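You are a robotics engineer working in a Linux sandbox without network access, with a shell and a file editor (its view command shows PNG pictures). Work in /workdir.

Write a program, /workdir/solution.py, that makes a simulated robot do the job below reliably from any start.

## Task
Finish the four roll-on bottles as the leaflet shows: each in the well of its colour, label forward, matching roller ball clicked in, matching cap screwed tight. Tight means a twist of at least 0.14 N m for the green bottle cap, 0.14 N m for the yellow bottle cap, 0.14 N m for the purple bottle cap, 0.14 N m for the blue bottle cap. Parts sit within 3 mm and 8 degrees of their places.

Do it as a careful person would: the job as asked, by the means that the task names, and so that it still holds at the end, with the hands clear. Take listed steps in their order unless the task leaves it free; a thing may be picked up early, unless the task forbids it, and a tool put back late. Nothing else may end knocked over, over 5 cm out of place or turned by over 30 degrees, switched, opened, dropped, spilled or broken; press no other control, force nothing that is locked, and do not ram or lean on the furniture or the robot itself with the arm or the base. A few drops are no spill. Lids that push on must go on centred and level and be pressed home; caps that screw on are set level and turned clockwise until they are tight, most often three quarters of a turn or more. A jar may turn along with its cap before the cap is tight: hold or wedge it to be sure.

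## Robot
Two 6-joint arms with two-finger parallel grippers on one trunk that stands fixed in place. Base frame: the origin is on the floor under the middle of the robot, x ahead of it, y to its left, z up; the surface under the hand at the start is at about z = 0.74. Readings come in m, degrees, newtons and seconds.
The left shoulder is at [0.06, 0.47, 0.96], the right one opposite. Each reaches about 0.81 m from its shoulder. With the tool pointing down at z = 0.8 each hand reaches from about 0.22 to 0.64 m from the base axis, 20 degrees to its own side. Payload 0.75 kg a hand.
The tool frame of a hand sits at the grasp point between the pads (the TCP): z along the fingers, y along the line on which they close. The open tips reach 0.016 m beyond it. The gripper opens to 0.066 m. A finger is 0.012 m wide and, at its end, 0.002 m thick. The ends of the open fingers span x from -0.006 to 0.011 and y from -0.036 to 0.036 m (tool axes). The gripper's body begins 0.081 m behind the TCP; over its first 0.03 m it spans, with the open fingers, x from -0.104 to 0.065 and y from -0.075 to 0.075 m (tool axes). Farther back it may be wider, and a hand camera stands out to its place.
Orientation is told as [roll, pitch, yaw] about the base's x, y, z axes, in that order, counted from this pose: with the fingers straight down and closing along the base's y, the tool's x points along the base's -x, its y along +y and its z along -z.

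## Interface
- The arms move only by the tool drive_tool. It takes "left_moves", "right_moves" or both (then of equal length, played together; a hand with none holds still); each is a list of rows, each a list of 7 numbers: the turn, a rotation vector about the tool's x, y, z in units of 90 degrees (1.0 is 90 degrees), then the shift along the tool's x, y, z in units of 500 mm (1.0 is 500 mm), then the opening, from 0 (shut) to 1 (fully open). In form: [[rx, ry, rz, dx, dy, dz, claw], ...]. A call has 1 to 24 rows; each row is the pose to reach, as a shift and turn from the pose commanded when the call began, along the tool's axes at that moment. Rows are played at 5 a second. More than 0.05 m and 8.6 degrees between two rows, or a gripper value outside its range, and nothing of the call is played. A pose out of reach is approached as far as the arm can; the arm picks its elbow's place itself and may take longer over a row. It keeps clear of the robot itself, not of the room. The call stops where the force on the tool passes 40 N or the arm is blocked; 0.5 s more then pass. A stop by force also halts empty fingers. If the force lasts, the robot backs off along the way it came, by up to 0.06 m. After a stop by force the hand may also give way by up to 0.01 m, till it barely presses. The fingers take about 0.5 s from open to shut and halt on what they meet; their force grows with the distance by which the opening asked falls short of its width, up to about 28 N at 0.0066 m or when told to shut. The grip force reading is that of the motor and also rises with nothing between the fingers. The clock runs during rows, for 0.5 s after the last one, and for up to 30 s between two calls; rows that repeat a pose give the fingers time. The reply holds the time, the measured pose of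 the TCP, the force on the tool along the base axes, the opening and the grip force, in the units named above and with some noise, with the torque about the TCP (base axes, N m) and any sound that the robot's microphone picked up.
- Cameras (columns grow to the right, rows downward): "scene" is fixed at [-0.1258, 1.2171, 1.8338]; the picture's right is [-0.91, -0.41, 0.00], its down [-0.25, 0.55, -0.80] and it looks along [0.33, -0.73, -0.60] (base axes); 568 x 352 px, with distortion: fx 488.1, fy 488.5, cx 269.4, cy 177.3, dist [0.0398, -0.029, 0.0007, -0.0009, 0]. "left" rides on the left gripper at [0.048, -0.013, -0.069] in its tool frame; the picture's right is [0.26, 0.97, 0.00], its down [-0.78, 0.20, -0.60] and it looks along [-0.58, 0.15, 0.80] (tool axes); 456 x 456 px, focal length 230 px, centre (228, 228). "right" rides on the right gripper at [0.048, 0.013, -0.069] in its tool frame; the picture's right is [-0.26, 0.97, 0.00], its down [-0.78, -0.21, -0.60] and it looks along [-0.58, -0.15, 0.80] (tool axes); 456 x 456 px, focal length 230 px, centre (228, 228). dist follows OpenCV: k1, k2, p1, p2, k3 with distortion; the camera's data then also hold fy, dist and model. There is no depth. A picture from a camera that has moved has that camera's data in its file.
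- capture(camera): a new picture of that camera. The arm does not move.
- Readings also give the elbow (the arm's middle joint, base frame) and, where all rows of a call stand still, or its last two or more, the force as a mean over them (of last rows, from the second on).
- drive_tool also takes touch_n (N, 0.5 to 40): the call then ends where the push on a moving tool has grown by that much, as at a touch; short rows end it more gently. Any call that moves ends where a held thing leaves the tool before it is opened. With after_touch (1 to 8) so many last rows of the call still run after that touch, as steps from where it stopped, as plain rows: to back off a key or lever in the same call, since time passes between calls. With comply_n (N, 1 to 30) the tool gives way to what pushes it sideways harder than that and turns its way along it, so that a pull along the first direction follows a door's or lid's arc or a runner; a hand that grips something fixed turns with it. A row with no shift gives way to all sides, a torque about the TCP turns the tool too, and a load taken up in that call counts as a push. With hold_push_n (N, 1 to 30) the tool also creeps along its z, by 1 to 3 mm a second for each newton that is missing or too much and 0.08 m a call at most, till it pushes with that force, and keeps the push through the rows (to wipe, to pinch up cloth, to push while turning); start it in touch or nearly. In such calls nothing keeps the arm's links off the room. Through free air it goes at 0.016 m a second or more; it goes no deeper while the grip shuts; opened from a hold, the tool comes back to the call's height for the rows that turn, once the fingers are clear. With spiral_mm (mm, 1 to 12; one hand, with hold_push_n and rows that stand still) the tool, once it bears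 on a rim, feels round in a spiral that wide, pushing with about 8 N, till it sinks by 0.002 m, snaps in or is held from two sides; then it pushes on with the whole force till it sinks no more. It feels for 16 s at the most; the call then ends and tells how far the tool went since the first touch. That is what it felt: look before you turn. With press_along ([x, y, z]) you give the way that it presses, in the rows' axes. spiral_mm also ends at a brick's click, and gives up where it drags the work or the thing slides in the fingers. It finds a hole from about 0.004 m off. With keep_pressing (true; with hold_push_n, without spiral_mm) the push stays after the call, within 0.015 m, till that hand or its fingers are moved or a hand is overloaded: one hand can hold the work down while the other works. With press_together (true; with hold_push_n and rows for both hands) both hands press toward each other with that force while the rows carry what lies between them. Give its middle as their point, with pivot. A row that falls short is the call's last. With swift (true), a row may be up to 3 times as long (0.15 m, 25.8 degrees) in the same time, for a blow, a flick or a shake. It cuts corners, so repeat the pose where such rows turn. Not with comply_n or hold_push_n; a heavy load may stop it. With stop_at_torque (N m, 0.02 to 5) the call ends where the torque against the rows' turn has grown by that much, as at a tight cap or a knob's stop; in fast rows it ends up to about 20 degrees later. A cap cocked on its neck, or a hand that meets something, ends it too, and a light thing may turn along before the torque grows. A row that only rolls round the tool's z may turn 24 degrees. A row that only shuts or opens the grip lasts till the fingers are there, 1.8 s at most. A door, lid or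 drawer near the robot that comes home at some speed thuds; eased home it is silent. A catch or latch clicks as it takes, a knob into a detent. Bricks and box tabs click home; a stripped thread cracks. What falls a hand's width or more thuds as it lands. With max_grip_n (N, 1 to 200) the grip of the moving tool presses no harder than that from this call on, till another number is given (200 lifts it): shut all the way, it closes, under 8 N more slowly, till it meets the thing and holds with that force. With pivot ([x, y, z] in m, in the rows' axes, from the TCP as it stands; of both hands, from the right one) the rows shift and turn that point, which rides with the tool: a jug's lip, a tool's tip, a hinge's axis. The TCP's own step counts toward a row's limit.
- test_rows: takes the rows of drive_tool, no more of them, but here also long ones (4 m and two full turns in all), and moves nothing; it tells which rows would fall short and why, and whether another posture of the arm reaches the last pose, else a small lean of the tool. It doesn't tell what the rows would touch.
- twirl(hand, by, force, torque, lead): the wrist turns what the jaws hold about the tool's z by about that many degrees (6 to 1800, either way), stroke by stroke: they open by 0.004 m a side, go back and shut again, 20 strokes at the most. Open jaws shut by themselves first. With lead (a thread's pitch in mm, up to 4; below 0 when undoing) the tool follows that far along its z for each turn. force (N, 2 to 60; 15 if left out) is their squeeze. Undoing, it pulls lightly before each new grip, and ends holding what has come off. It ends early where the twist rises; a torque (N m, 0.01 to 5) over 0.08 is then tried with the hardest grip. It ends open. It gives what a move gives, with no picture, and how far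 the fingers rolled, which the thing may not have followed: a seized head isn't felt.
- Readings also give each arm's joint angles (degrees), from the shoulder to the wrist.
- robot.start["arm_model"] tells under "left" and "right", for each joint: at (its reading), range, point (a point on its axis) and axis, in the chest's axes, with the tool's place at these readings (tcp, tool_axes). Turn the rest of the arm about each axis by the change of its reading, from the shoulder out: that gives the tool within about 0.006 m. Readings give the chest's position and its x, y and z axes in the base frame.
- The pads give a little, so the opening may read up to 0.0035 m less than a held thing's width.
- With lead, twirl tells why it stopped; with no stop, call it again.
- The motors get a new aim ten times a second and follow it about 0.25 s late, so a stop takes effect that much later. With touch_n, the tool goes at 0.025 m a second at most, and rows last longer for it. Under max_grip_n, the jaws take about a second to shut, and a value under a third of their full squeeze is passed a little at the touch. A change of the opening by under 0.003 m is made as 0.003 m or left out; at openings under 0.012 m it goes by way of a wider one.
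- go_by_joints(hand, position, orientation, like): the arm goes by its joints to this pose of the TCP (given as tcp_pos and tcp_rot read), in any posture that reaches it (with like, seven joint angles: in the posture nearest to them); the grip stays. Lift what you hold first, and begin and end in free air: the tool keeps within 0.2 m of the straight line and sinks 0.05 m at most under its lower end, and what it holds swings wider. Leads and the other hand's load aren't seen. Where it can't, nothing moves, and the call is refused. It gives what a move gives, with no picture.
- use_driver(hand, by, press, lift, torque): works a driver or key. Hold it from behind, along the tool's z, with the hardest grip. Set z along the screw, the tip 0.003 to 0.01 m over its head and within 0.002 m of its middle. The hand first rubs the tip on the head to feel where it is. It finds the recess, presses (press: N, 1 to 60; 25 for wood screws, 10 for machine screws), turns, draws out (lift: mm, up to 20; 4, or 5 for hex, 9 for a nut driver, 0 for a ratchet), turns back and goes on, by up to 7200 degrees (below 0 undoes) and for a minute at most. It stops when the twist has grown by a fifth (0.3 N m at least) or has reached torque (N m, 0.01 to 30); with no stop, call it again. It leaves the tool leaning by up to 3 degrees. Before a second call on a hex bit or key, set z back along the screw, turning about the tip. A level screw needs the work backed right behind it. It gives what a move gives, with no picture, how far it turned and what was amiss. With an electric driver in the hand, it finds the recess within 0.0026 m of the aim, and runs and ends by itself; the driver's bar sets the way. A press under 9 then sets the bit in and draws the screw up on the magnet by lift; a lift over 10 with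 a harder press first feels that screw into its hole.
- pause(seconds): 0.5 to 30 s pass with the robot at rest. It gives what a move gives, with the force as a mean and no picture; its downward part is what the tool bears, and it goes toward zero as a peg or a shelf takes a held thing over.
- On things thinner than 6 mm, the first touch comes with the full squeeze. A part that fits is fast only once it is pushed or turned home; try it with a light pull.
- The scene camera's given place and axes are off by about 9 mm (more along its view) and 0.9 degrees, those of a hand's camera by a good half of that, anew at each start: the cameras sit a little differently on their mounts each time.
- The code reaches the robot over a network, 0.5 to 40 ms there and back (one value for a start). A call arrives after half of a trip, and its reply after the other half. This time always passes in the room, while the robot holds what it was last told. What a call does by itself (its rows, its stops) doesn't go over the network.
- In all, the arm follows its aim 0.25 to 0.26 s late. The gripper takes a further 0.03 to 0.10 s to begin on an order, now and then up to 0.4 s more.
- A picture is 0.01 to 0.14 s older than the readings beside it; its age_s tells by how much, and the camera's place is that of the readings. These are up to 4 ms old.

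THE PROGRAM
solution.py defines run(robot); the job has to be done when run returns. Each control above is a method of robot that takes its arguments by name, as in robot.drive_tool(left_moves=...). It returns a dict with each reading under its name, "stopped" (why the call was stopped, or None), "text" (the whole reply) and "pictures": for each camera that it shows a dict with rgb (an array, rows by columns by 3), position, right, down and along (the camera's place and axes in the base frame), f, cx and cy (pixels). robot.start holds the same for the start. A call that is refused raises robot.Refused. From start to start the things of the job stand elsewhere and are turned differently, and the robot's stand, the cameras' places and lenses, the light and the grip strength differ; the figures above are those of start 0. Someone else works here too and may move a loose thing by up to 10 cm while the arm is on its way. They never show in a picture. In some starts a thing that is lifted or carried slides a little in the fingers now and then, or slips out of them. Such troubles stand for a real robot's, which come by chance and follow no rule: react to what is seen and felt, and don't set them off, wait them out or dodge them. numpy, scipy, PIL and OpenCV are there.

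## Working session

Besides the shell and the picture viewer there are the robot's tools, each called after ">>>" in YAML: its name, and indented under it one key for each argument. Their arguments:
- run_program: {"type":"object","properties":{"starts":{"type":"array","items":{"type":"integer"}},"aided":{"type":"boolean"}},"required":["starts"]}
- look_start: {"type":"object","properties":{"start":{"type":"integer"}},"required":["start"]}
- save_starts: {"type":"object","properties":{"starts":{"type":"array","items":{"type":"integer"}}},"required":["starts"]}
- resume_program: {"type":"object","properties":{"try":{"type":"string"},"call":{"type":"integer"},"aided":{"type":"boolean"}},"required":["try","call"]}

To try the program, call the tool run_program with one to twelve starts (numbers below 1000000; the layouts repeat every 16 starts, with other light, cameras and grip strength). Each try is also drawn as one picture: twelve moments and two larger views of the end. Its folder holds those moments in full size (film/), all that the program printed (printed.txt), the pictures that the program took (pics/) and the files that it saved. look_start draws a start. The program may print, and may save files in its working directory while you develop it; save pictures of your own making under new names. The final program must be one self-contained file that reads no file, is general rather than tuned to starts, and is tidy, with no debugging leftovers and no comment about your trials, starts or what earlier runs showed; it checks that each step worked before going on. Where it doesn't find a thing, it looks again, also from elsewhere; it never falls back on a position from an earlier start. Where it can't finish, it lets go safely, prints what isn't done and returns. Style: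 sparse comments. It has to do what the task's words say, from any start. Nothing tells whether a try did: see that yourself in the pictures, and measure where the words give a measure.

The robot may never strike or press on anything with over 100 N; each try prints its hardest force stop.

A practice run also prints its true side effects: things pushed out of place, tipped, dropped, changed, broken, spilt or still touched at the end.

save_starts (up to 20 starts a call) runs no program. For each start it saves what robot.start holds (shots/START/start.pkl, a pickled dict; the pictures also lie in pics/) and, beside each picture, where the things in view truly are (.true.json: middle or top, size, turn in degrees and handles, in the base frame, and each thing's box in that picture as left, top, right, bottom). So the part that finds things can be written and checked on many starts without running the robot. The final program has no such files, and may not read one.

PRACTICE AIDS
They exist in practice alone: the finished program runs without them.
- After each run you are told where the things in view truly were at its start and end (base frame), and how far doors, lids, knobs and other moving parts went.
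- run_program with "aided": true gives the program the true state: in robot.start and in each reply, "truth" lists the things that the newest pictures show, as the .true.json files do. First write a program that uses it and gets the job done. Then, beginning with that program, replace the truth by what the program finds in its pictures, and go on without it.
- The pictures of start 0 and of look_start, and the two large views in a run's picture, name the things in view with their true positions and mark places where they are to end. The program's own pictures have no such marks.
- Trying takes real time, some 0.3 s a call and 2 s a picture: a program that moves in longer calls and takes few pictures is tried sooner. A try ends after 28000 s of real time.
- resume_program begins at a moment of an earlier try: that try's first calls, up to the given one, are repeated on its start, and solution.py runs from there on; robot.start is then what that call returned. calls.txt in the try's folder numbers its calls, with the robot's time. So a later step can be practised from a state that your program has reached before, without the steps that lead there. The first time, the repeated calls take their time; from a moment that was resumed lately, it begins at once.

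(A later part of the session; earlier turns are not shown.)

```bash
cd /workdir && cat src/f_plan.py src/g_grips.py
```

```text
# ---------------------------------------------------------------- room to move

CELL, MAP_CORNER, MAP_SIZE = 0.005, np.array([0.2, -0.55]), (130, 220)
LOWEST = np.radians([-120, -90, 24, -160, 17, -166])
HIGHEST = np.radians([120, 68, 160, 160, 120, 166])


def shell(x, y, z, step):
    """Points on the faces of a box (mm)."""
    ticks = [np.linspace(a, b, int(np.ceil((b - a) / step)) + 1) for a, b in (x, y, z)]
    points = np.stack(np.meshgrid(*ticks), -1).reshape(-1, 3)
    return points[((points == points.min(0)) | (points == points.max(0))).any(1)] * MM


HAND_POINTS = np.vstack([shell([-25, 25], [-75, 75], [-105, -75], 25), shell([25, 66], [-24, 24], [-92, -60], 16),
                         shell([-110, -30], [-26, 26], [-135, -95], 27), shell([-32, 32], [-32, 32], [-235, -105], 33)])
FINGER_POINTS = np.vstack([np.linspace(a, b, 8) for a, b in (([-5, 0, 16], [-27, 5, -53]), ([10, 0, 16], [20, 4, -36]),
                                                             ([-5, 2, 16], [-27, 27, -53]), ([10, 2, 16], [20, 26, -36]),
                                                             ([3, 2, 16], [-3, 27, -45]))]
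                          + [shell([-27, 25], [5, 27], [-72, -45], 27) / MM]) * MM
TIPS = np.array([[-1.5, 1, 14.3], [8.1, 2, 16]]) * MM
PLATFORM = (pose(None, [0, 0, 0.6]), np.array([0.19, 0.7, 0.235]))


def bounds(T, shape):
    return T @ pose(None, (shape.max(0) + shape.min(0)) / 2), (shape.max(0) - shape.min(0)) / 2


class Room:
    """What stands on the table besides the job's things: tall boards, and a map of low things."""

    def __init__(self, world, views):
        cells = np.stack(np.meshgrid(*map(np.arange, MAP_SIZE), indexing='ij'), -1) * CELL + MAP_CORNER
        grid = np.dstack([cells, np.full(MAP_SIZE, TABLE)])
        odd, seen = np.zeros(MAP_SIZE), np.zeros(MAP_SIZE)
        for view in views:
            camera = view.camera
            back, points = inv(camera), apply(inv(camera), grid)
            uv = view.project(points)
            own = [apply(back @ thing.T, shape) for thing in world.known() for shape in BODIES[thing.kind]]
            hidden = view.mask(view.fingers() + own, 4).astype(np.float32)
            weight = (points[..., 2] > 0.02) * view.within(uv) * (sample(hidden, uv) < 0.1)
            weight = weight * ramp((camera[2, 3] - TABLE) / np.linalg.norm(points, axis=-1), 0.3, 0.55)
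            u, v = view.wood - np.clip(view.wood - WOOD, -0.1, 0.1) * 0.7
            foreign = np.maximum(ramp(u - view.u, 0.1, 0.2), ramp(abs(view.v - v), 0.3, 0.45))
            foreign = np.maximum(foreign, ramp(view.value, 45, 25))
            odd, seen = odd + weight * sample(foreign.astype(np.float32), uv), seen + weight
        taken = ((odd > 0.6 * seen) & (seen > 0.1)).astype(np.uint8)
        taken = cv2.morphologyEx(cv2.morphologyEx(taken, cv2.MORPH_OPEN, np.ones((2, 2))), cv2.MORPH_CLOSE, np.ones((3, 3)))
        for thing in world.known():
            corners = apply(thing.T, np.vstack(BODIES[thing.kind]))[:, :2]
            outline_cells = cv2.convexHull(np.round((corners - MAP_CORNER) / CELL).astype(np.int32)[:, ::-1].copy())
            cv2.fillConvexPoly(taken, outline_cells, 0)
            cv2.polylines(taken, [outline_cells], True, 0, 5)
        self.places = np.array([thing.place[:2] for thing in world.known()])
        taken[cells[..., 0] < self.places[:, 0].min()] = 0
        self.gap = cv2.distanceTransform(1 - taken, cv2.DIST_L2, 5) * CELL - CELL
        self.boxes = [PLATFORM]
        wide = cv2.morphologyEx(taken * (cells[..., 0] > 0.5), cv2.MORPH_OPEN, np.ones((3, 25)), borderValue=0)
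        count, labels = cv2.connectedComponents(wide)
        for k in range(1, count):
            front = cells[labels == k][:, 0].min()
            ys = cells[(labels == k) & (cells[..., 0] < front + 0.04)][:, 1]
            board = box([0, 150], [ys.min() / MM - 10, ys.max() / MM + 10], [0, 280])
            self.boxes.append(bounds(pose(rot_y(12 * DEG), [front - 0.005, 0, TABLE]), board))


def cramp(gap):
    """The cost of so small a gap between the hand's body and anything else."""
    return 5 * ramp(gap, 0.022, 0.003) ** 3 if gap > 0.003 else np.inf


class Obstacles:
    """Distances to the room and to all known things but those left out."""

    def __init__(self, world, without=()):
        boxes = world.room.boxes + [bounds(thing.T, shape) for thing in world.known()
                                    if thing not in without and thing.state != 'held'
                                    for shape in ([np.vstack(BODIES['roller'])] if thing.kind == 'roller'
                                                  else BODIES[thing.kind])]
        backs = np.array([inv(T) for T, _ in boxes])
        self.turns, self.shifts = backs[:, :3, :3].reshape(-1, 3).T, backs[:, :3, 3].ravel()
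        self.halves = np.concatenate([half for _, half in boxes])
        self.gap, self.bumps = world.room.gap, world.bumps

    def distance(self, points):
        d = (abs(points @ self.turns + self.shifts) - self.halves).reshape(len(points), -1, 3)
        outside = np.maximum(d, 0)
        squared = np.einsum('pbk,pbk->pb', outside, outside).min()
        nearest = np.sqrt(squared) if squared else d.max(2).min()
        i, j = np.clip(((points[:, :2] - MAP_CORNER) / CELL + 0.5).astype(int), 0, np.array(MAP_SIZE) - 1).T
        return min(nearest, np.maximum(self.gap[i, j], points[:, 2] - TABLE - 0.058).min())

    def body(self, T):
        points = apply(T, HAND_POINTS)
        return min(self.distance(points), points[:, 2].min() - TABLE)

    def cost(self, T, width):
        """How cramped the hand is at T: 0 if free, infinite if it cannot be there."""
        body = self.body(T)
        if body < 0.003:
            return np.inf
        tips, fingers = (self.distance(apply(T, np.vstack(jaws(points, width)))) for points in (TIPS, FINGER_POINTS))
        if tips < 0 or fingers < -0.004:
            return np.inf
        bumps = sum(norm((bump - T)[:3, 3]) < 0.008 and angle(bump, T) < 14 * DEG for bump in self.bumps)
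        return cramp(body) + 6 * ramp(fingers, 0.01, -0.001) ** 3 + 12 * ramp(fingers, 0, -0.004) + 10 * bumps


def strain(joints):
    """How awkward a posture is: 0 if easy, infinite if out of reach."""
    if (joints < LOWEST).any() or (joints > HIGHEST).any():
        return np.inf
    q = joints / DEG
    return float(2 * ramp(q[2], 55, 24) ** 2 + 2 * ramp(q[4], 38, 17) ** 2 + ramp(abs(q[3]), 95, 160)
                 + 3 * ramp(q[1], 56, 68) ** 2 + ramp(q[4], 105, 120)
                 + 0.5 * ramp(abs(q[5]), 130, 166) + ramp(q[2], 140, 160))


def posture_cost(arm, T, rise=0.05):
    """The strain at T and where the hand hovers above it."""
    low = arm.joints_for(T)
    cost = strain(low)
    if cost < np.inf:
        high = arm.joints_for(shifted(T, rise * UP))
        cost = max(cost, 0.7 * strain(high)) if abs(high - low).max() < 35 * DEG else np.inf
    return cost


def cheapest(options, first, second, tries=60):
    """The option with the least sum of two costs, as (cost, option); the second cost is slow to find."""
    best = (np.inf, None)
    ranked = sorted(((first(option), k) for k, option in enumerate(options)))
    for cost, k in ranked[:tries]:
        if cost >= best[0]:
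            break
        cost += second(options[k])
        if cost < best[0]:
            best = (cost, options[k])
    return best


def joint_line(arm, start, end):
    count = int(np.ceil(abs(end - start).max() / (4 * DEG))) + 1
    dense = [start + (end - start) * k / count for k in range(count + 1)]
    poses = [forward(arm.shoulder, q)[0] for q in dense]
    rows = [max(norm(x[:3]) / ROW_SHIFT, norm(x[3:]) / ROW_TURN) for x in
            (untwist(inv(A) @ B) for A, B in zip(poses, poses[1:]))]
    count = int(np.ceil(max(rows) * count * 1.1)) or 1
    return [start + (end - start) * k / count for k in range(1, count + 1)]


def raised(arm, T, height, inward):
    """Joint angles with the hand lifted from T to the height, and drawn toward the shoulder if need be."""
    toward = unit((arm.shoulder - T[:3, 3] + HAND * T[:3, 2]) * [1, 1, 0])
    for drawn in np.arange(inward, 0.3, 0.005):
        joints = arm.joints_for(shifted(T, UP * max(0, height - T[2, 3]) + drawn * toward))
        if joints[2] > LOWEST[2]:
            break
    return np.clip(joints, LOWEST - 5 * DEG, HIGHEST + 2 * DEG)


def route(arm, obstacles, T):
    """Legs of joint angles that take the hand, and what it holds, to T by way of free air."""
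    here, start, end = arm.tool_at(arm.goal), arm.goal, arm.joints_for(T)
    load = apply(arm.grasp, np.vstack(BODIES[arm.held.kind])[::3]) if arm.held else np.zeros((1, 3))

    def room(P):
        points = np.vstack([apply(P, load), *apply(P, np.array(jaws(FINGER_POINTS, max(arm.width, arm.opening))))])
        return min(obstacles.body(P), obstacles.distance(points), points[:, 2].min() - TABLE)

    def slack(joints):
        P = arm.tool_at(joints)
        away = [untwist(inv(E) @ P) for E in (here, T)]
        needed = [free - 0.002 + 0.25 * (norm(x[:3]) + 0.03 * norm(x[3:])) for free, x in zip(ends, away)]
        return room(P) - min(0.022, *needed)

    ends, best = (room(here), room(T)), (-0.014, None)
    for height, inward in sorted(itertools.product((0, 0.86, 0.89, 0.92, 0.96, 1.), (0, 0.05, 0.11)),
                                 key=lambda o: max(o[0], 0.85) + 1.5 * o[1]):
        stops = [start, raised(arm, here, height, inward), raised(arm, T, height, inward), end]
        if inward:
            stops[1:3] = [raised(arm, here, min(height, 0.89), 0), *stops[1:3], raised(arm, T, min(height, 0.89), 0)]
        stops = stops[:1] + [b for a, b in zip(stops, stops[1:-1]) if min(abs(b - a).max(), abs(b - end).max()) > DEG] + [end]
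        legs = [joint_line(arm, a, b) for a, b in zip(stops, stops[1:])]
        path = [start] + sum(legs, [])
        worst = min(min(slack((a + b) / 2), slack(b)) for a, b in zip(path, path[1:]))
        if worst > best[0]:
            best = (worst, legs)
        if worst >= 0:
            break
    if best[1] is None:
        raise Trouble('no free way for the arm')
    return best[1]


def viewpoint(arms, obstacles, spot, wish, distance, busy):
    """An arm and a tool pose from which the camera sees the spot; wish rates the direction to the camera."""
    options = []
    for arm, yaw, lean, far in itertools.product(arms, np.arange(0, 360, 20) * DEG, np.radians([-10, 5, 20, 35]),
                                                 (distance, 1.4 * distance)):
        R = facing(yaw, lean)
        sight = R @ unit([-0.36, 0, 0.93])
        T = pose(R, spot - sight * far - R @ arm.mount[:3, 3])
        if strain(arm.joints_for(T)) < np.inf:
            options.append((arm, T, wish(-sight) + (far - distance) * 20 + 0.5 * (arm is not busy)))
    _, best = cheapest(options, lambda o: posture_cost(*o[:2], 0.02) + o[2] + 0.3 * abs(o[0].joints_for(o[1]) - o[0].goal).max(),
                       lambda o: obstacles.cost(shifted(o[1], -0.012 * UP), OPEN))
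    if best is None:
        raise Trouble('no place to look from')
    return best[:2]


# ---------------------------------------------------------------- choosing grips

PAD = 3 * MM
WIDER_TO_TAKE, WIDER_TO_LEAVE = 13 * MM, 9 * MM
SLANTS = {'bottle': 6 * DEG, 'roller': 20 * DEG, 'cap': 24 * DEG}


class Grip:
    """The pads on a point of a thing at T, with the tips reaching drop below it; grasp is its pose in the hand."""

    def __init__(self, T, point, R, drop, width, cost, family=None, wider=WIDER_TO_TAKE):
        self.opening = width + wider
        self.tips = np.vstack(jaws(TIPS, self.opening))
        crossing = (((self.tips - [PAD, 0, 0]) @ -R[2]).max() - drop) / -R[2, 2]
        self.grasp = inv(pose(R, point - R @ [PAD, 0, crossing])) @ T
        self.T, self.width, self.family = T, width, family
        self.cost = cost + 3 * ramp(crossing, 9.5 * MM, 13.5 * MM) if crossing < 13.5 * MM else np.inf


def grips(thing):
    """The ways to take a loose thing; those of a family seat it alike, those of none cannot seat it."""
    kind, T, width, leans = thing.kind, thing.T, WIDTHS[thing.kind], range(-50, 51, 5)
    point = apply(T, UP * MM * (44 if kind == 'bottle' else 6))
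    if thing.lying:
        drop = {'bottle': 12.5, 'roller': 6.6, 'cap': 10}[kind] * MM
        found = [Grip(T, point, facing(thing.yaw + k * np.pi, lean * DEG, roll * DEG), drop, width,
                      2 * ramp(abs(lean), 35, 60) + abs(roll) / 20, (k, lean) if kind != 'bottle' else None)
                 for k in range(2) for lean in leans for roll in (0, -10, 10, -20, 20)]
        if kind == 'roller':
            found += [Grip(T, thing.place, facing(thing.yaw + k * np.pi / 2, lean * DEG), drop, LENGTHS[kind], 2.5)
                      for k in (1, 3) for lean in leans]
    elif kind == 'bottle':
        found = [Grip(T, point, facing(thing.yaw + k * np.pi / 2, lean * DEG), 14 * MM, width,
                      ramp(abs(lean), 20, 60) + 2 * ramp(lean, 0, -15), (k, lean))
                 for k in range(4) for lean in range(-50, 61, 5) if abs(T[2, 1 - k % 2]) < 0.15]
    else:
        upright = T[2, 2] > 0
        found = [Grip(pose(rot_z(yaw) @ rot_x(0 if upright else np.pi), thing.place), point if upright else thing.place,
                      facing(yaw, lean * DEG), (7 if kind == 'roller' else 9) * MM, width,
                      2 * ramp(abs(lean), 35, 60), (0, lean) if upright else None)
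                 for yaw in np.arange(0, 360, 30) * DEG for lean in leans[::2]]
    return [grip for grip in found if grip.cost < np.inf]


def cramped_grips(thing, skew):
    """Narrow, shallow grips for tight places; the closing fingers turn the thing by skew degrees."""
    T = pose(rot_z(skew * DEG) @ thing.T[:3, :3], thing.place)
    wider, cost, width = (9 + 0.25 * abs(skew)) * MM, 3 + abs(skew) / 15, WIDTHS[thing.kind]
    rolls = (0, -8, 8, -16, 16) if thing.lying else [0]
    if thing.kind != 'bottle':
        point, drop, widths = thing.place, 5.5 * MM, [width, LENGTHS[thing.kind]]
    elif thing.lying:
        point, drop, widths = apply(T, 67 * MM * UP), 5 * MM, [NECK, None]
    else:
        point, drop, widths = apply(T, 47 * MM * UP), 11 * MM, [width, width]
    found = [Grip(T, point, facing(thing.yaw + skew * DEG + k * np.pi / 2, lean * DEG, roll * DEG), drop,
                  widths[k % 2], cost + abs(roll) / 20, wider=wider)
             for k, lean, roll in itertools.product(range(4), range(-50, 51, 5), rolls) if widths[k % 2]]
    return [grip for grip in found if grip.cost < np.inf]


def above_seat(world, thing):
    return Obstacles(world, [world.parts[kind, thing.colour] for kind in ('bottle', 'roller', thing.kind)
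                             if thing.kind != 'bottle' or kind == 'bottle'])


def seating(world, thing, arm, grasp, obstacles):
    """The cost and the pose of the thing's best seat when it is held so."""
    spins = [0] if thing.kind == 'bottle' else np.arange(0, 360, 10) * DEG
    targets, back = [world.seat(thing) @ pose(rot_z(spin)) for spin in spins], inv(grasp)
    lean = lean_of(targets[0] @ back)
    if lean > 88 * DEG:
        return np.inf, None
    cost, target = cheapest(targets, lambda T: posture_cost(arm, T @ back),
                            lambda T: obstacles.cost(T @ back, WIDTHS[thing.kind] + WIDER_TO_LEAVE))
    return cost + 1.5 * ramp(lean, 50 * DEG, 75 * DEG) + 4 * ramp(lean, 72 * DEG, 82 * DEG), target


def free_spots(world, obstacles, kind, stance):
    """Places on the table, among those of the parts, where a thing may be put down for a new grip."""
    low, high, spots = world.room.places.min(0) + 0.01, world.room.places.max(0) - 0.01, []
    for x, y in itertools.product(np.arange(0.28, 0.52, 0.02), np.arange(-0.3, 0.31, 0.02)):
        if (low < [x, y]).all() and (high > [x, y]).all():
            free = obstacles.distance(np.array([[x, y, TABLE + 0.01]]))
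            if free > 0.032 + 0.022 * stance * (kind == 'bottle') and all(norm(T[:2, 3] - [x, y]) > 0.05 for T in world.bumps):
                spots.append((min(free, 0.065), np.array([x, y])))
    chosen = []
    for _, spot in sorted(spots, key=lambda s: abs(s[1][0] - 0.38) * 0.1 + abs(s[1][1]) * 0.03 - s[0]):
        if all(norm(spot - other) > 0.06 for other in chosen):
            chosen.append(spot)
    return chosen[:10]


def release(kind, T, grasp):
    """The tool's pose that leaves a thing to rest at T; it is let go at a slant if the hand cannot lie so low."""
    axis = unit(np.cross(UP, (T @ inv(grasp))[:3, 2]))
    for slant in np.linspace(0, SLANTS[kind], 5):
        leaning = pose(turn(axis * slant) @ T[:3, :3], T[:3, 3])
        tool = shifted(leaning, -clearance(leaning, np.vstack(BODIES[kind])) * UP) @ inv(grasp)
        if clearance(tool, HAND_POINTS) > 0.01:
            break
    return tool


class Planner:
    """Finds which arm takes a thing with which grip, and where it puts it."""

    def __init__(self, world, thing):
        self.world, self.thing = world, thing
        self.around = Obstacles(world, [thing])
        self.ways, self.takes = [], np.zeros(0)
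        self.consider(grips(thing))
        if self.takes.min() > 6 and (thing.lying or thing.kind == 'bottle'):
            self.consider([grip for skew in (0, -9, 9, -18, 18) for grip in cramped_grips(thing, skew)])

    def consider(self, options):
        ways = list(itertools.product(self.world.arms, options))
        self.ways += ways
        self.takes = np.append(self.takes, [self.reaching(arm, grip, grip.T @ inv(grip.grasp)) for arm, grip in ways])

    def reaching(self, arm, grip, tool):
        cost = grip.cost + posture_cost(arm, tool) if clearance(tool, grip.tips) > 0 else np.inf
        return cost + self.around.cost(tool, grip.opening) if cost < np.inf else cost

    def seatings(self, ways):
        costs, above = {}, above_seat(self.world, self.thing)
        for arm, grip in ways:
            if grip.family and (arm, grip.family) not in costs:
                costs[arm, grip.family] = seating(self.world, self.thing, arm, grip.grasp, above)[0]
        costs = np.array([costs.get((arm, grip.family), np.inf) for arm, grip in ways])
        return np.where(costs > 5, np.inf, costs)

    def layings(self, ways, stance=0):
        """What it costs to set the thing down in that stance when it is held so."""
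        T = resting(self.thing.kind, 0, 0, 0, stance)
        costs = {grip: cramp(clearance(release(self.thing.kind, T, grip.grasp), HAND_POINTS)) for _, grip in ways}
        return np.array([costs[grip] + 0.02 * lean_of(T @ inv(grip.grasp)) for _, grip in ways])

    def choose(self, detour):
        """(arm, grip, spot): the spot is None if the grip takes the thing to its seat; detour is a spot's cost."""
        costs = self.takes + self.seatings(self.ways)
        cost, choice = costs.min(), (*self.ways[int(np.argmin(costs))], None)
        if cost > detour:
            cost, choice = self.by_way_of_spot(0, self.seatings, detour, cost) or (cost, choice)
        if cost > detour + 5 and self.thing.kind == 'bottle' and self.thing.lying:
            cost, choice = self.by_way_of_spot(1, self.layings, detour + 5, cost) or (cost, choice)
        if cost == np.inf:
            raise Trouble(f'no way to reach the {self.thing}')
        return choice

    def by_way_of_spot(self, stance, rate, detour, limit):
        """The cost and the choice that lays the thing down for the best next grip, as rate tells; None beyond limit."""
        kind, found = self.thing.kind, None
        model = resting(kind, 0, 0, 0, stance)

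        def unlike(ways, costs):
            kept = []
            for k in np.argsort(costs + [0.01 * grip.cost for _, grip in ways]):
                arm, grip = ways[k]
                if costs[k] < np.inf and all(arm is not a or angle(grip.grasp, g.grasp) > 24 * DEG for _, a, g in kept):
                    kept.append((costs[k], arm, grip))
            return kept[:10]

        def best(options, T, limit):
            way = None
            for cost, arm, grip, tool in options:
                cost += self.reaching(arm, grip, T @ tool) if cost + grip.cost < limit else np.inf
                if cost < limit:
                    limit, way = cost, (arm, grip)
            return limit, way

        later = list(itertools.product(self.world.arms, grips(Thing(kind, T=model))))
        firsts = [(cost, arm, grip, inv(model) @ release(kind, model, grip.grasp))
                  for cost, arm, grip in unlike(self.ways, self.takes + self.layings(self.ways, stance))]
        seconds = [(cost, arm, grip, inv(grip.grasp)) for cost, arm, grip in unlike(later, rate(later))]
        for spot, yaw in itertools.product(free_spots(self.world, self.around, kind, stance), np.arange(0, 360, 20) * DEG):
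            T = resting(kind, *spot, yaw, stance)
            second, way = best(seconds, T, limit - detour)
            if way:
                first, way = best(firsts, T, 2 * (limit - detour - second))
            if way:
                limit = detour + first / 2 + second
                found = limit, (*way, T)
        return found


def boxed_in(world, thing):
    """Whether the thing would be hard to take once the bottles stand in the rack."""
    bottles = [world.parts['bottle', colour] for colour in COLOURS]
    now = [bottle.T for bottle in bottles]
    for bottle in bottles:
        bottle.T = shifted(world.seat(bottle), 0.015 * UP)
    later = Planner(world, thing).takes.min()
    for bottle, T in zip(bottles, now):
        bottle.T = T
    return later > 3 and later > Planner(world, thing).takes.min() + 1


def turning_pose(cap, yaw, lean):
    R = facing(yaw, lean)
    return pose(R, cap.place + 8.5 * MM * UP - R @ [PAD, 0, 5 * MM])


def stroke(world, cap):
    """The arm, the lean and the hand's first and last heading for the best clockwise stroke on a cap."""
    obstacles, best = above_seat(world, cap), (0, None)
    for arm, lean in itertools.product(world.arms, np.radians([0, 10, 20, 30, 40, -10, -20, -30, -40])):
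        run = []
        for yaw in heading(cap.place - arm.shoulder) + (lean < 0) * np.pi + np.arange(150, -151, -10) * DEG:
            T = turning_pose(cap, yaw, lean)
            cost, joints = posture_cost(arm, T, 0.025), arm.joints_for(T)
            cost += obstacles.cost(T, WIDTHS['cap'] + WIDER_TO_TAKE) if cost < 3 else 0
            if cost < 3 and (not run or abs(joints - run[-1][2]).max() < 25 * DEG):
                run = run[-16:] + [(yaw, cost, joints)]
            else:
                run = []
            if len(run) > 3:
                score = (len(run) - 1) / (1 + abs(lean) / (10 * DEG)) / (1 + np.mean([cost for _, cost, _ in run]))
                if score > best[0]:
                    best = (score, (arm, lean, run[0][0], yaw))
    if best[1] is None:
        raise Trouble(f'no room to turn the {cap}')
    return best[1]
```

```bash
cd /workdir && cat src/h_hands.py src/i_job.py src/y_main.py
```

```text
# ---------------------------------------------------------------- looking, taking and putting down

SURVEY = ((0.30, 0.28, 0.94, 0, -10), (0.43, 0.29, 0.93, 10, 10), (0.47, 0.30, 0.92, 50, 20), (0.41, 0.13, 0.93, 80, 0),
          (0.30, 0.12, 0.93, 95, 10), (0.43, 0.08, 0.93, 0, 15), (0.36, 0.12, 0.93, 0, 50), (0.29, 0.04, 0.94, 0, 0),
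          (0.42, 0.22, 0.93, -90, 10), (0.47, 0.20, 0.93, -100, 45), (0.47, 0.22, 0.93, -165, -10))
IN_HAND = np.array([0.3 * MM, 0.3 * MM, 0.3 * MM, 0.7 * DEG, 0.4 * DEG, 0.7 * DEG])
SLID = np.array([4 * MM, 0.5 * MM, 4 * MM, 1 * DEG, 0.7 * DEG, 1 * DEG])
SWUNG = np.array([4 * MM, 0.5 * MM, 4 * MM, 3 * DEG, 12 * DEG, 3 * DEG])


class Hands:
    def __init__(self, robot):
        self.robot = robot
        self.arms = [Arm(robot, side) for side in SIDES]
        self.world, self.busy, self.upsets = World(self.arms), None, []

    def rest_pose(self, arm):
        return pose(DOWN, [0.27, 0.45 * SIDES[arm.side], 1.02])

    def survey(self):
        """Pictures the table from all round, and finds from that the things and the arms' own errors."""
        self.park()
        world, views = self.world, []
        for arm in self.arms:
            arm.regain_step(arm.joints_for(self.rest_pose(arm)))
        for arm in self.arms:
            sign, own = SIDES[arm.side], []
            for x, y, z, yaw, lean in SURVEY:
                T = pose(facing(yaw * sign * DEG, lean * DEG), [x, y * sign, z])
                arm.follow(joint_line(arm, arm.goal, arm.joints_for(T)), rest=2)
                own.append(arm.look())
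            arm.follow(joint_line(arm, arm.goal, arm.joints_for(self.rest_pose(arm))))
            arm.mount, _ = find_mount(own, arm.side)
            views += own
        world.rough_calibration(views)
        world.discover(views, [world.rack, *world.parts.values()])
        world.calibrate(views)
        for thing, view in itertools.product(world.known(), views):
            world.read_clues(view, thing)
        world.room = Room(world, views)
        return views

    def travel(self, arm, T, without=()):
        """Takes the hand to T through free air, after the other hand has made room."""
        if self.busy not in (None, arm):
            self.park()
        self.busy = arm
        legs = route(arm, Obstacles(self.world, without), T)
        if not arm.in_step:
            if len(legs) > 1:
                arm.follow(legs.pop(0), 0.03)
            arm.regain_step()
        arm.trim = np.zeros(6)
        arm.follow([joints for leg in legs for joints in leg + leg[-1:] * 2], rest=0)
        if abs(arm.joints - arm.goal).max() > 3 * DEG:
            arm.regain_step()

    def park(self):
        if self.busy:
            self.travel(self.busy, self.rest_pose(self.busy))
            self.busy = None

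    def look_at(self, spot, wish, distance):
        arm, T = viewpoint(self.arms, Obstacles(self.world), spot, wish, distance, self.busy)
        if not arm.held:
            arm.opening = OPEN
        self.travel(arm, T)
        return arm.look()

    def look_down(self, spot):
        return self.look_at(np.append(spot, TABLE), lambda eye: 3 * (1 - eye[2]), 0.21)

    def refit(self, view, thing, search=6 * MM):
        """Measures a thing on the table anew; returns its pose as this picture has it, or None."""
        for reach in (0, search):
            fit = self.world.fit(view, thing, spread=CLOSE_UP, search=reach)
            if fit and fit.good > 0.6 and fit.seen > 40:
                thing.T = slid(thing.T, fit.pose)
                self.world.read_clues(view, thing, fit)
                return pose(thing.T[:3, :3], fit.pose[:3, 3])

    def find(self, thing, views=()):
        """Searches for a thing, from its last known place outward."""
        known = thing.T is not None
        last = thing.place[:2] if known else np.array([0.42, 0.])
        spots = sorted(itertools.product((0.3, 0.44, 0.58), np.linspace(-0.32, 0.32, 5)), key=lambda spot: norm(spot - last))
        thing.state, views = 'lost', list(views)
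        for spot in [None, last, *spots]:
            if spot is not None:
                try:
                    views.append(self.look_down(spot))
                except Trouble:
                    continue
            self.world.discover(views[-4:], [thing], 0.6, fallen=True)
            if thing.state == 'loose':
                for view in views:
                    self.world.read_clues(view, thing)
                if known and norm(thing.place[:2] - last) > 0.015:
                    self.upsets.append(thing.place[:2])
                return
        raise Trouble(f'the {thing} cannot be found')

    def look_round(self):
        """Finds anew the parts round each place that something has moved to, or where the hand has met something."""
        while self.upsets:
            place, views = self.upsets.pop(), []
            for thing in self.world.parts.values():
                if thing.state == 'loose' and 0.001 < norm(thing.place[:2] - place) < 0.13:
                    with contextlib.suppress(Trouble):
                        views = views or [self.look_down(place)]
                        self.find(thing, views)

    def examine(self, thing):
        """Looks until it is sure where a bottle's label or neck or a cap's open end is."""
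        tried = []
        for _ in range(6):
            if certainty(thing) >= 1:
                return
            if thing.kind == 'cap':
                sides, odds = [thing.T[:3, 2], -thing.T[:3, 2]], np.ones(2)
            elif thing.lying:
                sides, odds = [UP], np.ones(1)
            else:
                sides = [thing.T[:3, :3] @ rot_z((k - 1) * np.pi / 2)[:, 0] for k in range(4)]
                odds = np.exp(2 * sum(thing.clues, np.zeros(4)))
            spot, others = thing.middle, Obstacles(self.world, [thing])

            def wish(eye):
                gain = odds @ ramp(np.array(sides) @ eye, 0.25, 0.5 if thing.kind == 'bottle' else 0.75) / odds.max()
                hidden = others.distance(spot + np.outer(np.arange(0.02, 0.12, 0.01), eye)) < 0.008
                return 5 * (2 - gain) + 5 * hidden + 3 * sum(eye @ old > 0.9 for old in tried)

            view = self.look_at(spot, wish, 0.125)
            tried.append(unit(view.camera[:3, 3] - spot))
            if self.refit(view, thing) is None:
                self.find(thing, [view])
        if certainty(thing) <= 0:
            raise Trouble(f'cannot tell which way the {thing} faces')

    def feel_in_hand(self, arm, view):
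        """Measures how the held thing sits in the fingers."""
        thing, tool = arm.held, view.tool
        fits = [self.world.fit(view, thing, tool @ arm.grasp, spread, reach, tool[:3, :3], (1, 0, 1))
                for spread, reach in ((IN_HAND, 0), (SLID, 9 * MM), (SWUNG, 9 * MM))]
        scores = [fit.good - 0.1 * k if fit and fit.seen > 30 else 0 for k, fit in enumerate(fits)]
        if max(scores) > 0.5:
            thing.T = fits[int(np.argmax(scores))].pose
            arm.grasp = inv(tool) @ thing.T

    def lower(self, arm, T, gap=0., learn=0.):
        """Brings the hand down to gap above T, and up again if something is in its way."""
        arm.move(shifted(T, gap * UP), 0.045, learn)
        if (arm.tool - T)[2, 3] > gap + 5 * MM and arm.force[2] > 6:
            self.world.bumps.append(T)
            self.upsets.append(T[:2, 3])
            raise Trouble('something is in the way of the hand')

    def take(self, arm, thing, grip):
        if arm.held:
            raise Trouble(f'the {arm.held} is still in the hand')
        arm.opening, arm.taken_from = OPEN, grip.T
        known, above = thing.T, shifted(grip.T @ inv(grip.grasp), 0.05 * UP)
        self.travel(arm, above)
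        view = arm.look()
        seen = self.refit(view, thing)
        if seen is None:
            self.find(thing, [view])
        if angle(known, thing.T) > 12 * DEG or seen is None and norm(thing.place - known[:3, 3]) > 3 * MM:
            raise Changed(f'the {thing} has moved')
        visible = seen is not None
        if not visible:
            seen = thing.T
            self.travel(arm, above)
        arm.opening = grip.opening
        tool = seen @ inv(known) @ grip.T @ inv(grip.grasp)
        arm.move(shifted(tool, 0.022 * UP), learn=0.6)
        view = arm.look()
        fit = self.world.fit(view, thing, seen, CLOSE_UP)
        if visible and fit and fit.shown > 60 and fit.good < 0.4:
            arm.move(above)
            self.find(thing, [view])
            raise Changed(f'the {thing} has moved')
        self.lower(arm, tool, 0.008, learn=0.6)
        for _ in range(3):
            self.lower(arm, tool)
            if abs((inv(tool) @ arm.tool)[0, 3]) < 1.8 * MM:
                break
        arm.open_to(0, 1, max_grip_n=200)
        if not grip.width - 5 * MM < arm.width < grip.width + 4 * MM:
            arm.open_to(grip.opening)
            arm.move(shifted(tool, 0.05 * UP))
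            raise Changed(f'the fingers missed the {thing}')
        missed_by = (inv(arm.tool) @ tool @ grip.grasp - grip.grasp)[:3, 3]
        arm.held, arm.grasp, thing.state = thing, shifted(grip.grasp, missed_by * [1, 0, 1]), 'held'
        arm.least_width = min(grip.width, WIDTHS[thing.kind]) - 6 * MM
        arm.move(shifted(tool, 0.04 * UP))
        self.feel_in_hand(arm, arm.look())

    def let_go(self, arm, rise=0.05):
        thing, tool = arm.held, arm.tool
        thing.T = tool @ arm.grasp
        thing.state, arm.held, arm.grasp = 'loose', None, None
        arm.open_to(arm.width + 2 * MM + WIDER_TO_LEAVE, 1)
        arm.move(shifted(tool, rise * UP))

    def put_down(self, arm, spot):
        thing, grasp, was_lying = arm.held, arm.grasp, Thing(arm.held.kind, T=arm.taken_from).lying
        self.travel(arm, shifted(release(thing.kind, spot, grasp), 0.04 * UP))
        self.feel_in_hand(arm, arm.look())
        if angle(grasp, arm.grasp) > 6 * DEG:
            raise Changed(f'the {thing} has turned in the fingers')
        tool = release(thing.kind, spot, arm.grasp)
        tool = shifted(tool, max(0, MM - clearance(tool, np.vstack(jaws(TIPS, arm.width)))) * UP)
        self.lower(arm, tool, 0.012, learn=0.6)
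        self.lower(arm, tool, -0.001)
        self.let_go(arm)
        thing.T = slid(spot, thing.T)
        if thing.kind == 'bottle' and thing.lying != was_lying:
            thing.clues = []

    def put_aside(self, arm):
        """Puts the held thing down wherever there is room."""
        thing = arm.held
        self.feel_in_hand(arm, arm.look())
        around, back = Obstacles(self.world, [thing]), inv(arm.grasp)
        spots = [resting(thing.kind, *spot, yaw, stance) for stance in (0, 1)
                 for spot in free_spots(self.world, around, thing.kind, stance) for yaw in np.arange(0, 360, 20) * DEG]
        _, spot = cheapest(spots, lambda T: posture_cost(arm, T @ back) + 4 * (abs(T[2, 2] - spots[0][2, 2]) > 0.5),
                           lambda T: around.cost(T @ back, arm.width + WIDER_TO_LEAVE), 200)
        self.put_down(arm, arm.taken_from if spot is None else spot)

    def finish(self):
        """Sets down what the hands still hold, and takes them clear."""
        for arm in self.arms:
            if arm.held:
                self.busy = arm
                drop = clearance(arm.tool @ arm.grasp, np.vstack(BODIES[arm.held.kind]))
                with contextlib.suppress(Stopped):
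                    arm.follow(arm.line(arm.tool, shifted(arm.tool, -drop * UP)), touch_n=10)
                self.let_go(arm)
        self.park()

    def fetch(self, thing):
        """Takes the thing so that it can be seated, by way of the table if need be; returns the arm."""
        detour = 2.5
        for _ in range(8):
            if thing.state == 'held':
                return next(arm for arm in self.arms if arm.held is thing)
            if thing.state == 'lost':
                self.find(thing)
            self.look_round()
            self.examine(thing)
            arm, grip, spot = Planner(self.world, thing).choose(detour)
            try:
                self.take(arm, thing, grip)
                if spot is None:
                    return arm
                self.put_down(arm, spot)
                detour += 2
            except Changed as change:
                print(change)
        raise Trouble(f'no good grip on the {thing}')


# ---------------------------------------------------------------- the job

ENTRY = {'bottle': (RACK_TOP - WELL_FLOOR) * MM, 'roller': 7.9 * MM, 'cap': 26 * MM}
ENTERED = {'bottle': 9.5 * MM, 'roller': 4.3 * MM, 'cap': 5.5 * MM}
NUDGES = 2.3 * MM * np.array([[-1, 0], [1, 0], [0, 1], [0, -1], [-1.8, 0], [1.8, 0], [-1, 1], [1, -1], [1, 1], [-1, -1]])
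THREAD_PITCH, THREAD_LENGTH = 2.7 * MM, 5.4 * MM
CAP_GRIP, TIGHT = 28, 0.2


class Job(Hands):
    def find_all(self):
        views = self.survey()
        missing = [thing for thing in [self.world.rack, *self.world.parts.values()] if thing.state == 'lost']
        for thing in missing:
            self.attempt(self.find, thing, tries=1)
        if self.world.rack.state == 'lost':
            raise Trouble('there is no rack to fill')
        if missing:
            self.world.room = Room(self.world, views)

    def make_room(self):
        """Moves parts into the open that the bottles would box in."""
        for thing in self.world.known():
            if thing.kind in ('roller', 'cap') and boxed_in(self.world, thing):
                found = Planner(self.world, thing).by_way_of_spot(0, lambda ways: np.zeros(len(ways)), 0, np.inf)
                if found:
                    _, (arm, grip, spot) = found
                    self.take(arm, thing, grip)
                    self.put_down(arm, spot)

    def measure_rack(self):
        """Finds the rack anew, and with it all that it bears."""
        rack, before = self.world.rack, self.world.rack.T
        best = unit(2 * UP - before[:3, 1])
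        try:
            view = self.look_at(rack.place + RACK_TOP * MM * UP, lambda eye: 12 * (1 - eye @ best), 0.18)
            if self.refit(view, rack, 0.02) is None:
                self.find(rack, [view])
        finally:
            rack.state = 'loose'
            for thing in self.world.known():
                if thing.state == 'fitted':
                    thing.T = rack.T @ inv(before) @ thing.T

    def hover(self, arm):
        """Holds the thing over its seat and checks the grip and the rack there; returns the seat."""
        world, thing, measured = self.world, arm.held, False
        for _ in range(5):
            grasp = arm.grasp
            cost, seat = seating(world, thing, arm, grasp, above_seat(world, thing))
            if cost > 9:
                break
            self.travel(arm, shifted(seat @ inv(grasp), (ENTRY[thing.kind] + 0.024) * UP))
            view = arm.look()
            self.feel_in_hand(arm, view)
            if not measured and world.rack_shift(view, seat[:3, 3]) > 2.5 * MM:
                self.measure_rack()
                measured = True
            elif angle(grasp, arm.grasp) < 4 * DEG:
                return seat
        raise Trouble(f'the {thing} cannot be held over its seat')

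    def sink(self, arm, seat, gaps):
        """Lines the held thing up over its opening and lowers it until it bears on something."""
        tool, entry = seat @ inv(arm.grasp), ENTRY[arm.held.kind]
        for gap in gaps:
            arm.move(shifted(tool, (entry + gap * MM) * UP), 0.04, learn=0.5)
            if gap <= 6 and norm((arm.tool @ arm.grasp - seat)[:2, 3]) < 0.7 * MM:
                break
        bearing = max(4.5, arm.force[2] + 2)
        for height in np.arange(entry - MM, -9 * MM, -3.5 * MM):
            arm.move(shifted(tool, height * UP), 0.03)
            if arm.force[2] > bearing:
                break

    def feel_for(self, arm, seat):
        """Feels for the opening, a bottle by sliding and a light part by tapping; returns whether it went in."""
        def above():
            return (arm.tool @ arm.grasp - seat)[2, 3]

        kind, aside = arm.held.kind, unit(arm.tool[:3, 1] * [1, 1, 0])
        self.sink(arm, seat, (16, 10, 6, 4))
        if kind == 'bottle' and above() > 8 * MM:
            arm.seek_hole()
        for nudge in NUDGES @ [np.cross(aside, UP), aside]:
            if kind == 'bottle' or above() < ENTERED[kind]:
                break
            arm.relax()
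            arm.move(shifted(arm.tool, (ENTRY[kind] + 4 * MM - above()) * UP), 0.04)
            self.sink(arm, shifted(seat, nudge), (5, 4, 3))
        if -4 * MM < above() < ENTERED[kind] or 'snap' in arm.sounds:
            return True
        arm.relax()
        arm.move(shifted(arm.tool, (ENTRY[kind] + 0.015 - above()) * UP), 0.05)
        return False

    def insert(self, thing):
        """Fetches the thing and lowers it onto its seat; returns the arm, which still holds it."""
        arm = self.fetch(thing)
        arm.sounds = ''
        for _ in range(2):
            if self.feel_for(arm, self.hover(arm)):
                return arm
            self.measure_rack()
        raise Trouble(f'the {thing} does not go onto its seat')

    def leave(self, arm):
        thing = arm.held
        arm.relax()
        try:
            self.let_go(arm)
        finally:
            thing.state, thing.T = 'fitted', self.world.seat(thing)

    def inspect(self, thing):
        """Looks at a fitted thing from its sides; returns its pose if it sits wrong, and raises Changed if it is gone."""
        world, spot, tried, wrong = self.world, thing.middle + 0.01 * UP * (thing.kind == 'bottle'), [], []
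        front, back = (unit(0.6 * UP + sign * world.rack.T[:3, 1]) for sign in (-1, 1))

        def wish(eye):
            return 12 * min(1 - eye @ front, 1.15 - eye @ back) + 4 * sum(eye @ old > 0.92 for old in tried)

        while len(tried) < 4 and len(wrong) < 2:
            view = self.look_at(spot, wish, 0.125)
            tried.append(unit(view.camera[:3, 3] - spot))
            if world.rack_shift(view, thing.place) > 1.5 * MM:
                self.measure_rack()
            seen, right = world.near_seat(view, thing)
            if right:
                return None
            if seen is not None:
                wrong.append(seen)
        if wrong:
            return wrong[-1]
        seat = thing.T
        if self.attempt(self.find, thing, tries=1) and norm(thing.place - seat[:3, 3]) > 4 * MM:
            raise Changed(f'the {thing} has fallen')
        thing.state, thing.T = 'fitted', seat
        return None

    def set_on(self, thing):
        """Puts a thing that needs no pressing in its place."""
        if thing.state != 'fitted':
            self.leave(self.insert(thing))
        wrong = self.inspect(thing)
        if wrong is not None:
            thing.state, thing.T, thing.clues = 'loose', wrong, [] if thing.kind == 'bottle' else thing.clues
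            raise Trouble(f'the {thing} does not sit right')

    def click_in(self, roller):
        if roller.state == 'fitted':
            return
        arm = self.insert(roller)
        tool = arm.tool
        with contextlib.suppress(Stopped):
            for push in (10, 14, 18):
                if 'snap' not in arm.sounds and (tool - arm.tool)[2, 3] < 3.5 * MM:
                    arm.press(tool, push, (tool @ arm.grasp)[:3, 3])
        if 'snap' not in arm.sounds:
            raise Trouble(f'the {roller} does not click in')
        self.leave(arm)

    def twist_cap(self, arm, cap, lean, yaws):
        """One stroke with the cap in the fingers; returns whether the cap withstood it."""
        path, lowest = [], self.world.seat(cap)[2, 3] - THREAD_LENGTH
        for before, yaw in zip(yaws, yaws[1:]):
            cap.T = shifted(cap.T, -min(THREAD_PITCH * (before - yaw) / (2 * np.pi), cap.place[2] - lowest) * UP)
            path.append(arm.joints_for(shifted(turning_pose(cap, yaw, lean), -MM * UP)))
        try:
            arm.follow(path, stop_at_torque=TIGHT)
        except Stopped as stop:
            arm.relax()
            if 'torque' not in str(stop):
                raise
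            return True
        return False

    def screw(self, cap):
        """Turns the cap stroke by stroke until it withstands the twist, and again in a new grip."""
        width, withstood = WIDTHS['cap'], False
        for measured in (False, True):
            arm, lean, first, last = stroke(self.world, cap)
            arm.opening = width + WIDER_TO_TAKE
            self.travel(arm, shifted(turning_pose(cap, first, lean), 0.03 * UP))
            if measured or self.world.rack_shift(arm.look(), cap.place) < 2.5 * MM:
                break
            self.measure_rack()
        yaws = np.arange(first, last, -6.8 * DEG)
        arm.move(shifted(turning_pose(cap, first, lean), 0.015 * UP), learn=0.7)
        for _ in range(int(1000 * DEG / (first - last)) + 3):
            arm.move(turning_pose(cap, first, lean), 0.04, learn=0.5)
            arm.open_to(0, 1, max_grip_n=CAP_GRIP)
            if abs(arm.width - width) > 4 * MM:
                raise Changed(f'the fingers missed the {cap}')
            before, withstood = withstood, self.twist_cap(arm, cap, lean, yaws[:5] if withstood else yaws)
            arm.open_to(width + WIDER_TO_TAKE, 1)
            if before and withstood:
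                arm.move(shifted(arm.tool, 0.04 * UP))
                return
            reached = first + wrap(heading(arm.tool[:3, 1]) - heading(facing(first)[:, 1]) + 150 * DEG) - 150 * DEG
            arm.follow([arm.joints_for(turning_pose(cap, yaw, lean)) for yaw in np.arange(reached, first, 7.5 * DEG)], rest=0)
        raise Trouble(f'the {cap} does not get tight')

    def screw_on(self, cap):
        if cap.state == 'fitted':
            self.inspect(cap)
        else:
            self.set_on(cap)
        self.screw(cap)
        cap.T = shifted(self.world.seat(cap), -THREAD_LENGTH * UP)
        if self.inspect(cap) is not None:
            raise Trouble(f'the {cap} is not screwed home')

    def recover(self):
        """Frees the hand after a step has failed."""
        arm = self.busy
        if arm:
            arm.relax()
            if not arm.held:
                arm.open_to(max(arm.width, WIDTHS['cap']) + WIDER_TO_LEAVE)
            arm.move(arm.tool_at(raised(arm, arm.tool, min(arm.tool[2, 3] + 0.05, 0.9), 0)), 0.05)
            if arm.held:
                self.put_aside(arm)

    def attempt(self, step, *things, tries=3):
        """Does a step, with the hand freed after each failure; returns whether it worked."""
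        for k in range(2 * tries):
            try:
                if k % 2 == 0:
                    step(*things)
                    return True
                self.recover()
            except (Trouble, self.robot.Refused) as trouble:
                print(trouble)
        return False

    def work(self):
        """Does the job in the leaflet's order; returns the parts that are not in place."""
        undone = list(self.world.parts.values())
        if self.attempt(self.find_all, tries=2):
            self.attempt(self.make_room)
            for kind, step in (('bottle', self.set_on), ('roller', self.click_in), ('cap', self.screw_on)):
                for colour in COLOURS * 2:
                    thing = next((thing for thing in undone if thing.colour == colour), None)
                    if thing and thing.kind == kind and self.attempt(step, thing):
                        undone.remove(thing)
        self.attempt(self.finish)
        return undone


def run(robot):
    undone = Job(robot).work()
    print('Not done: ' + ', '.join(map(str, undone)) if undone else 'All four bottles are finished.')
```

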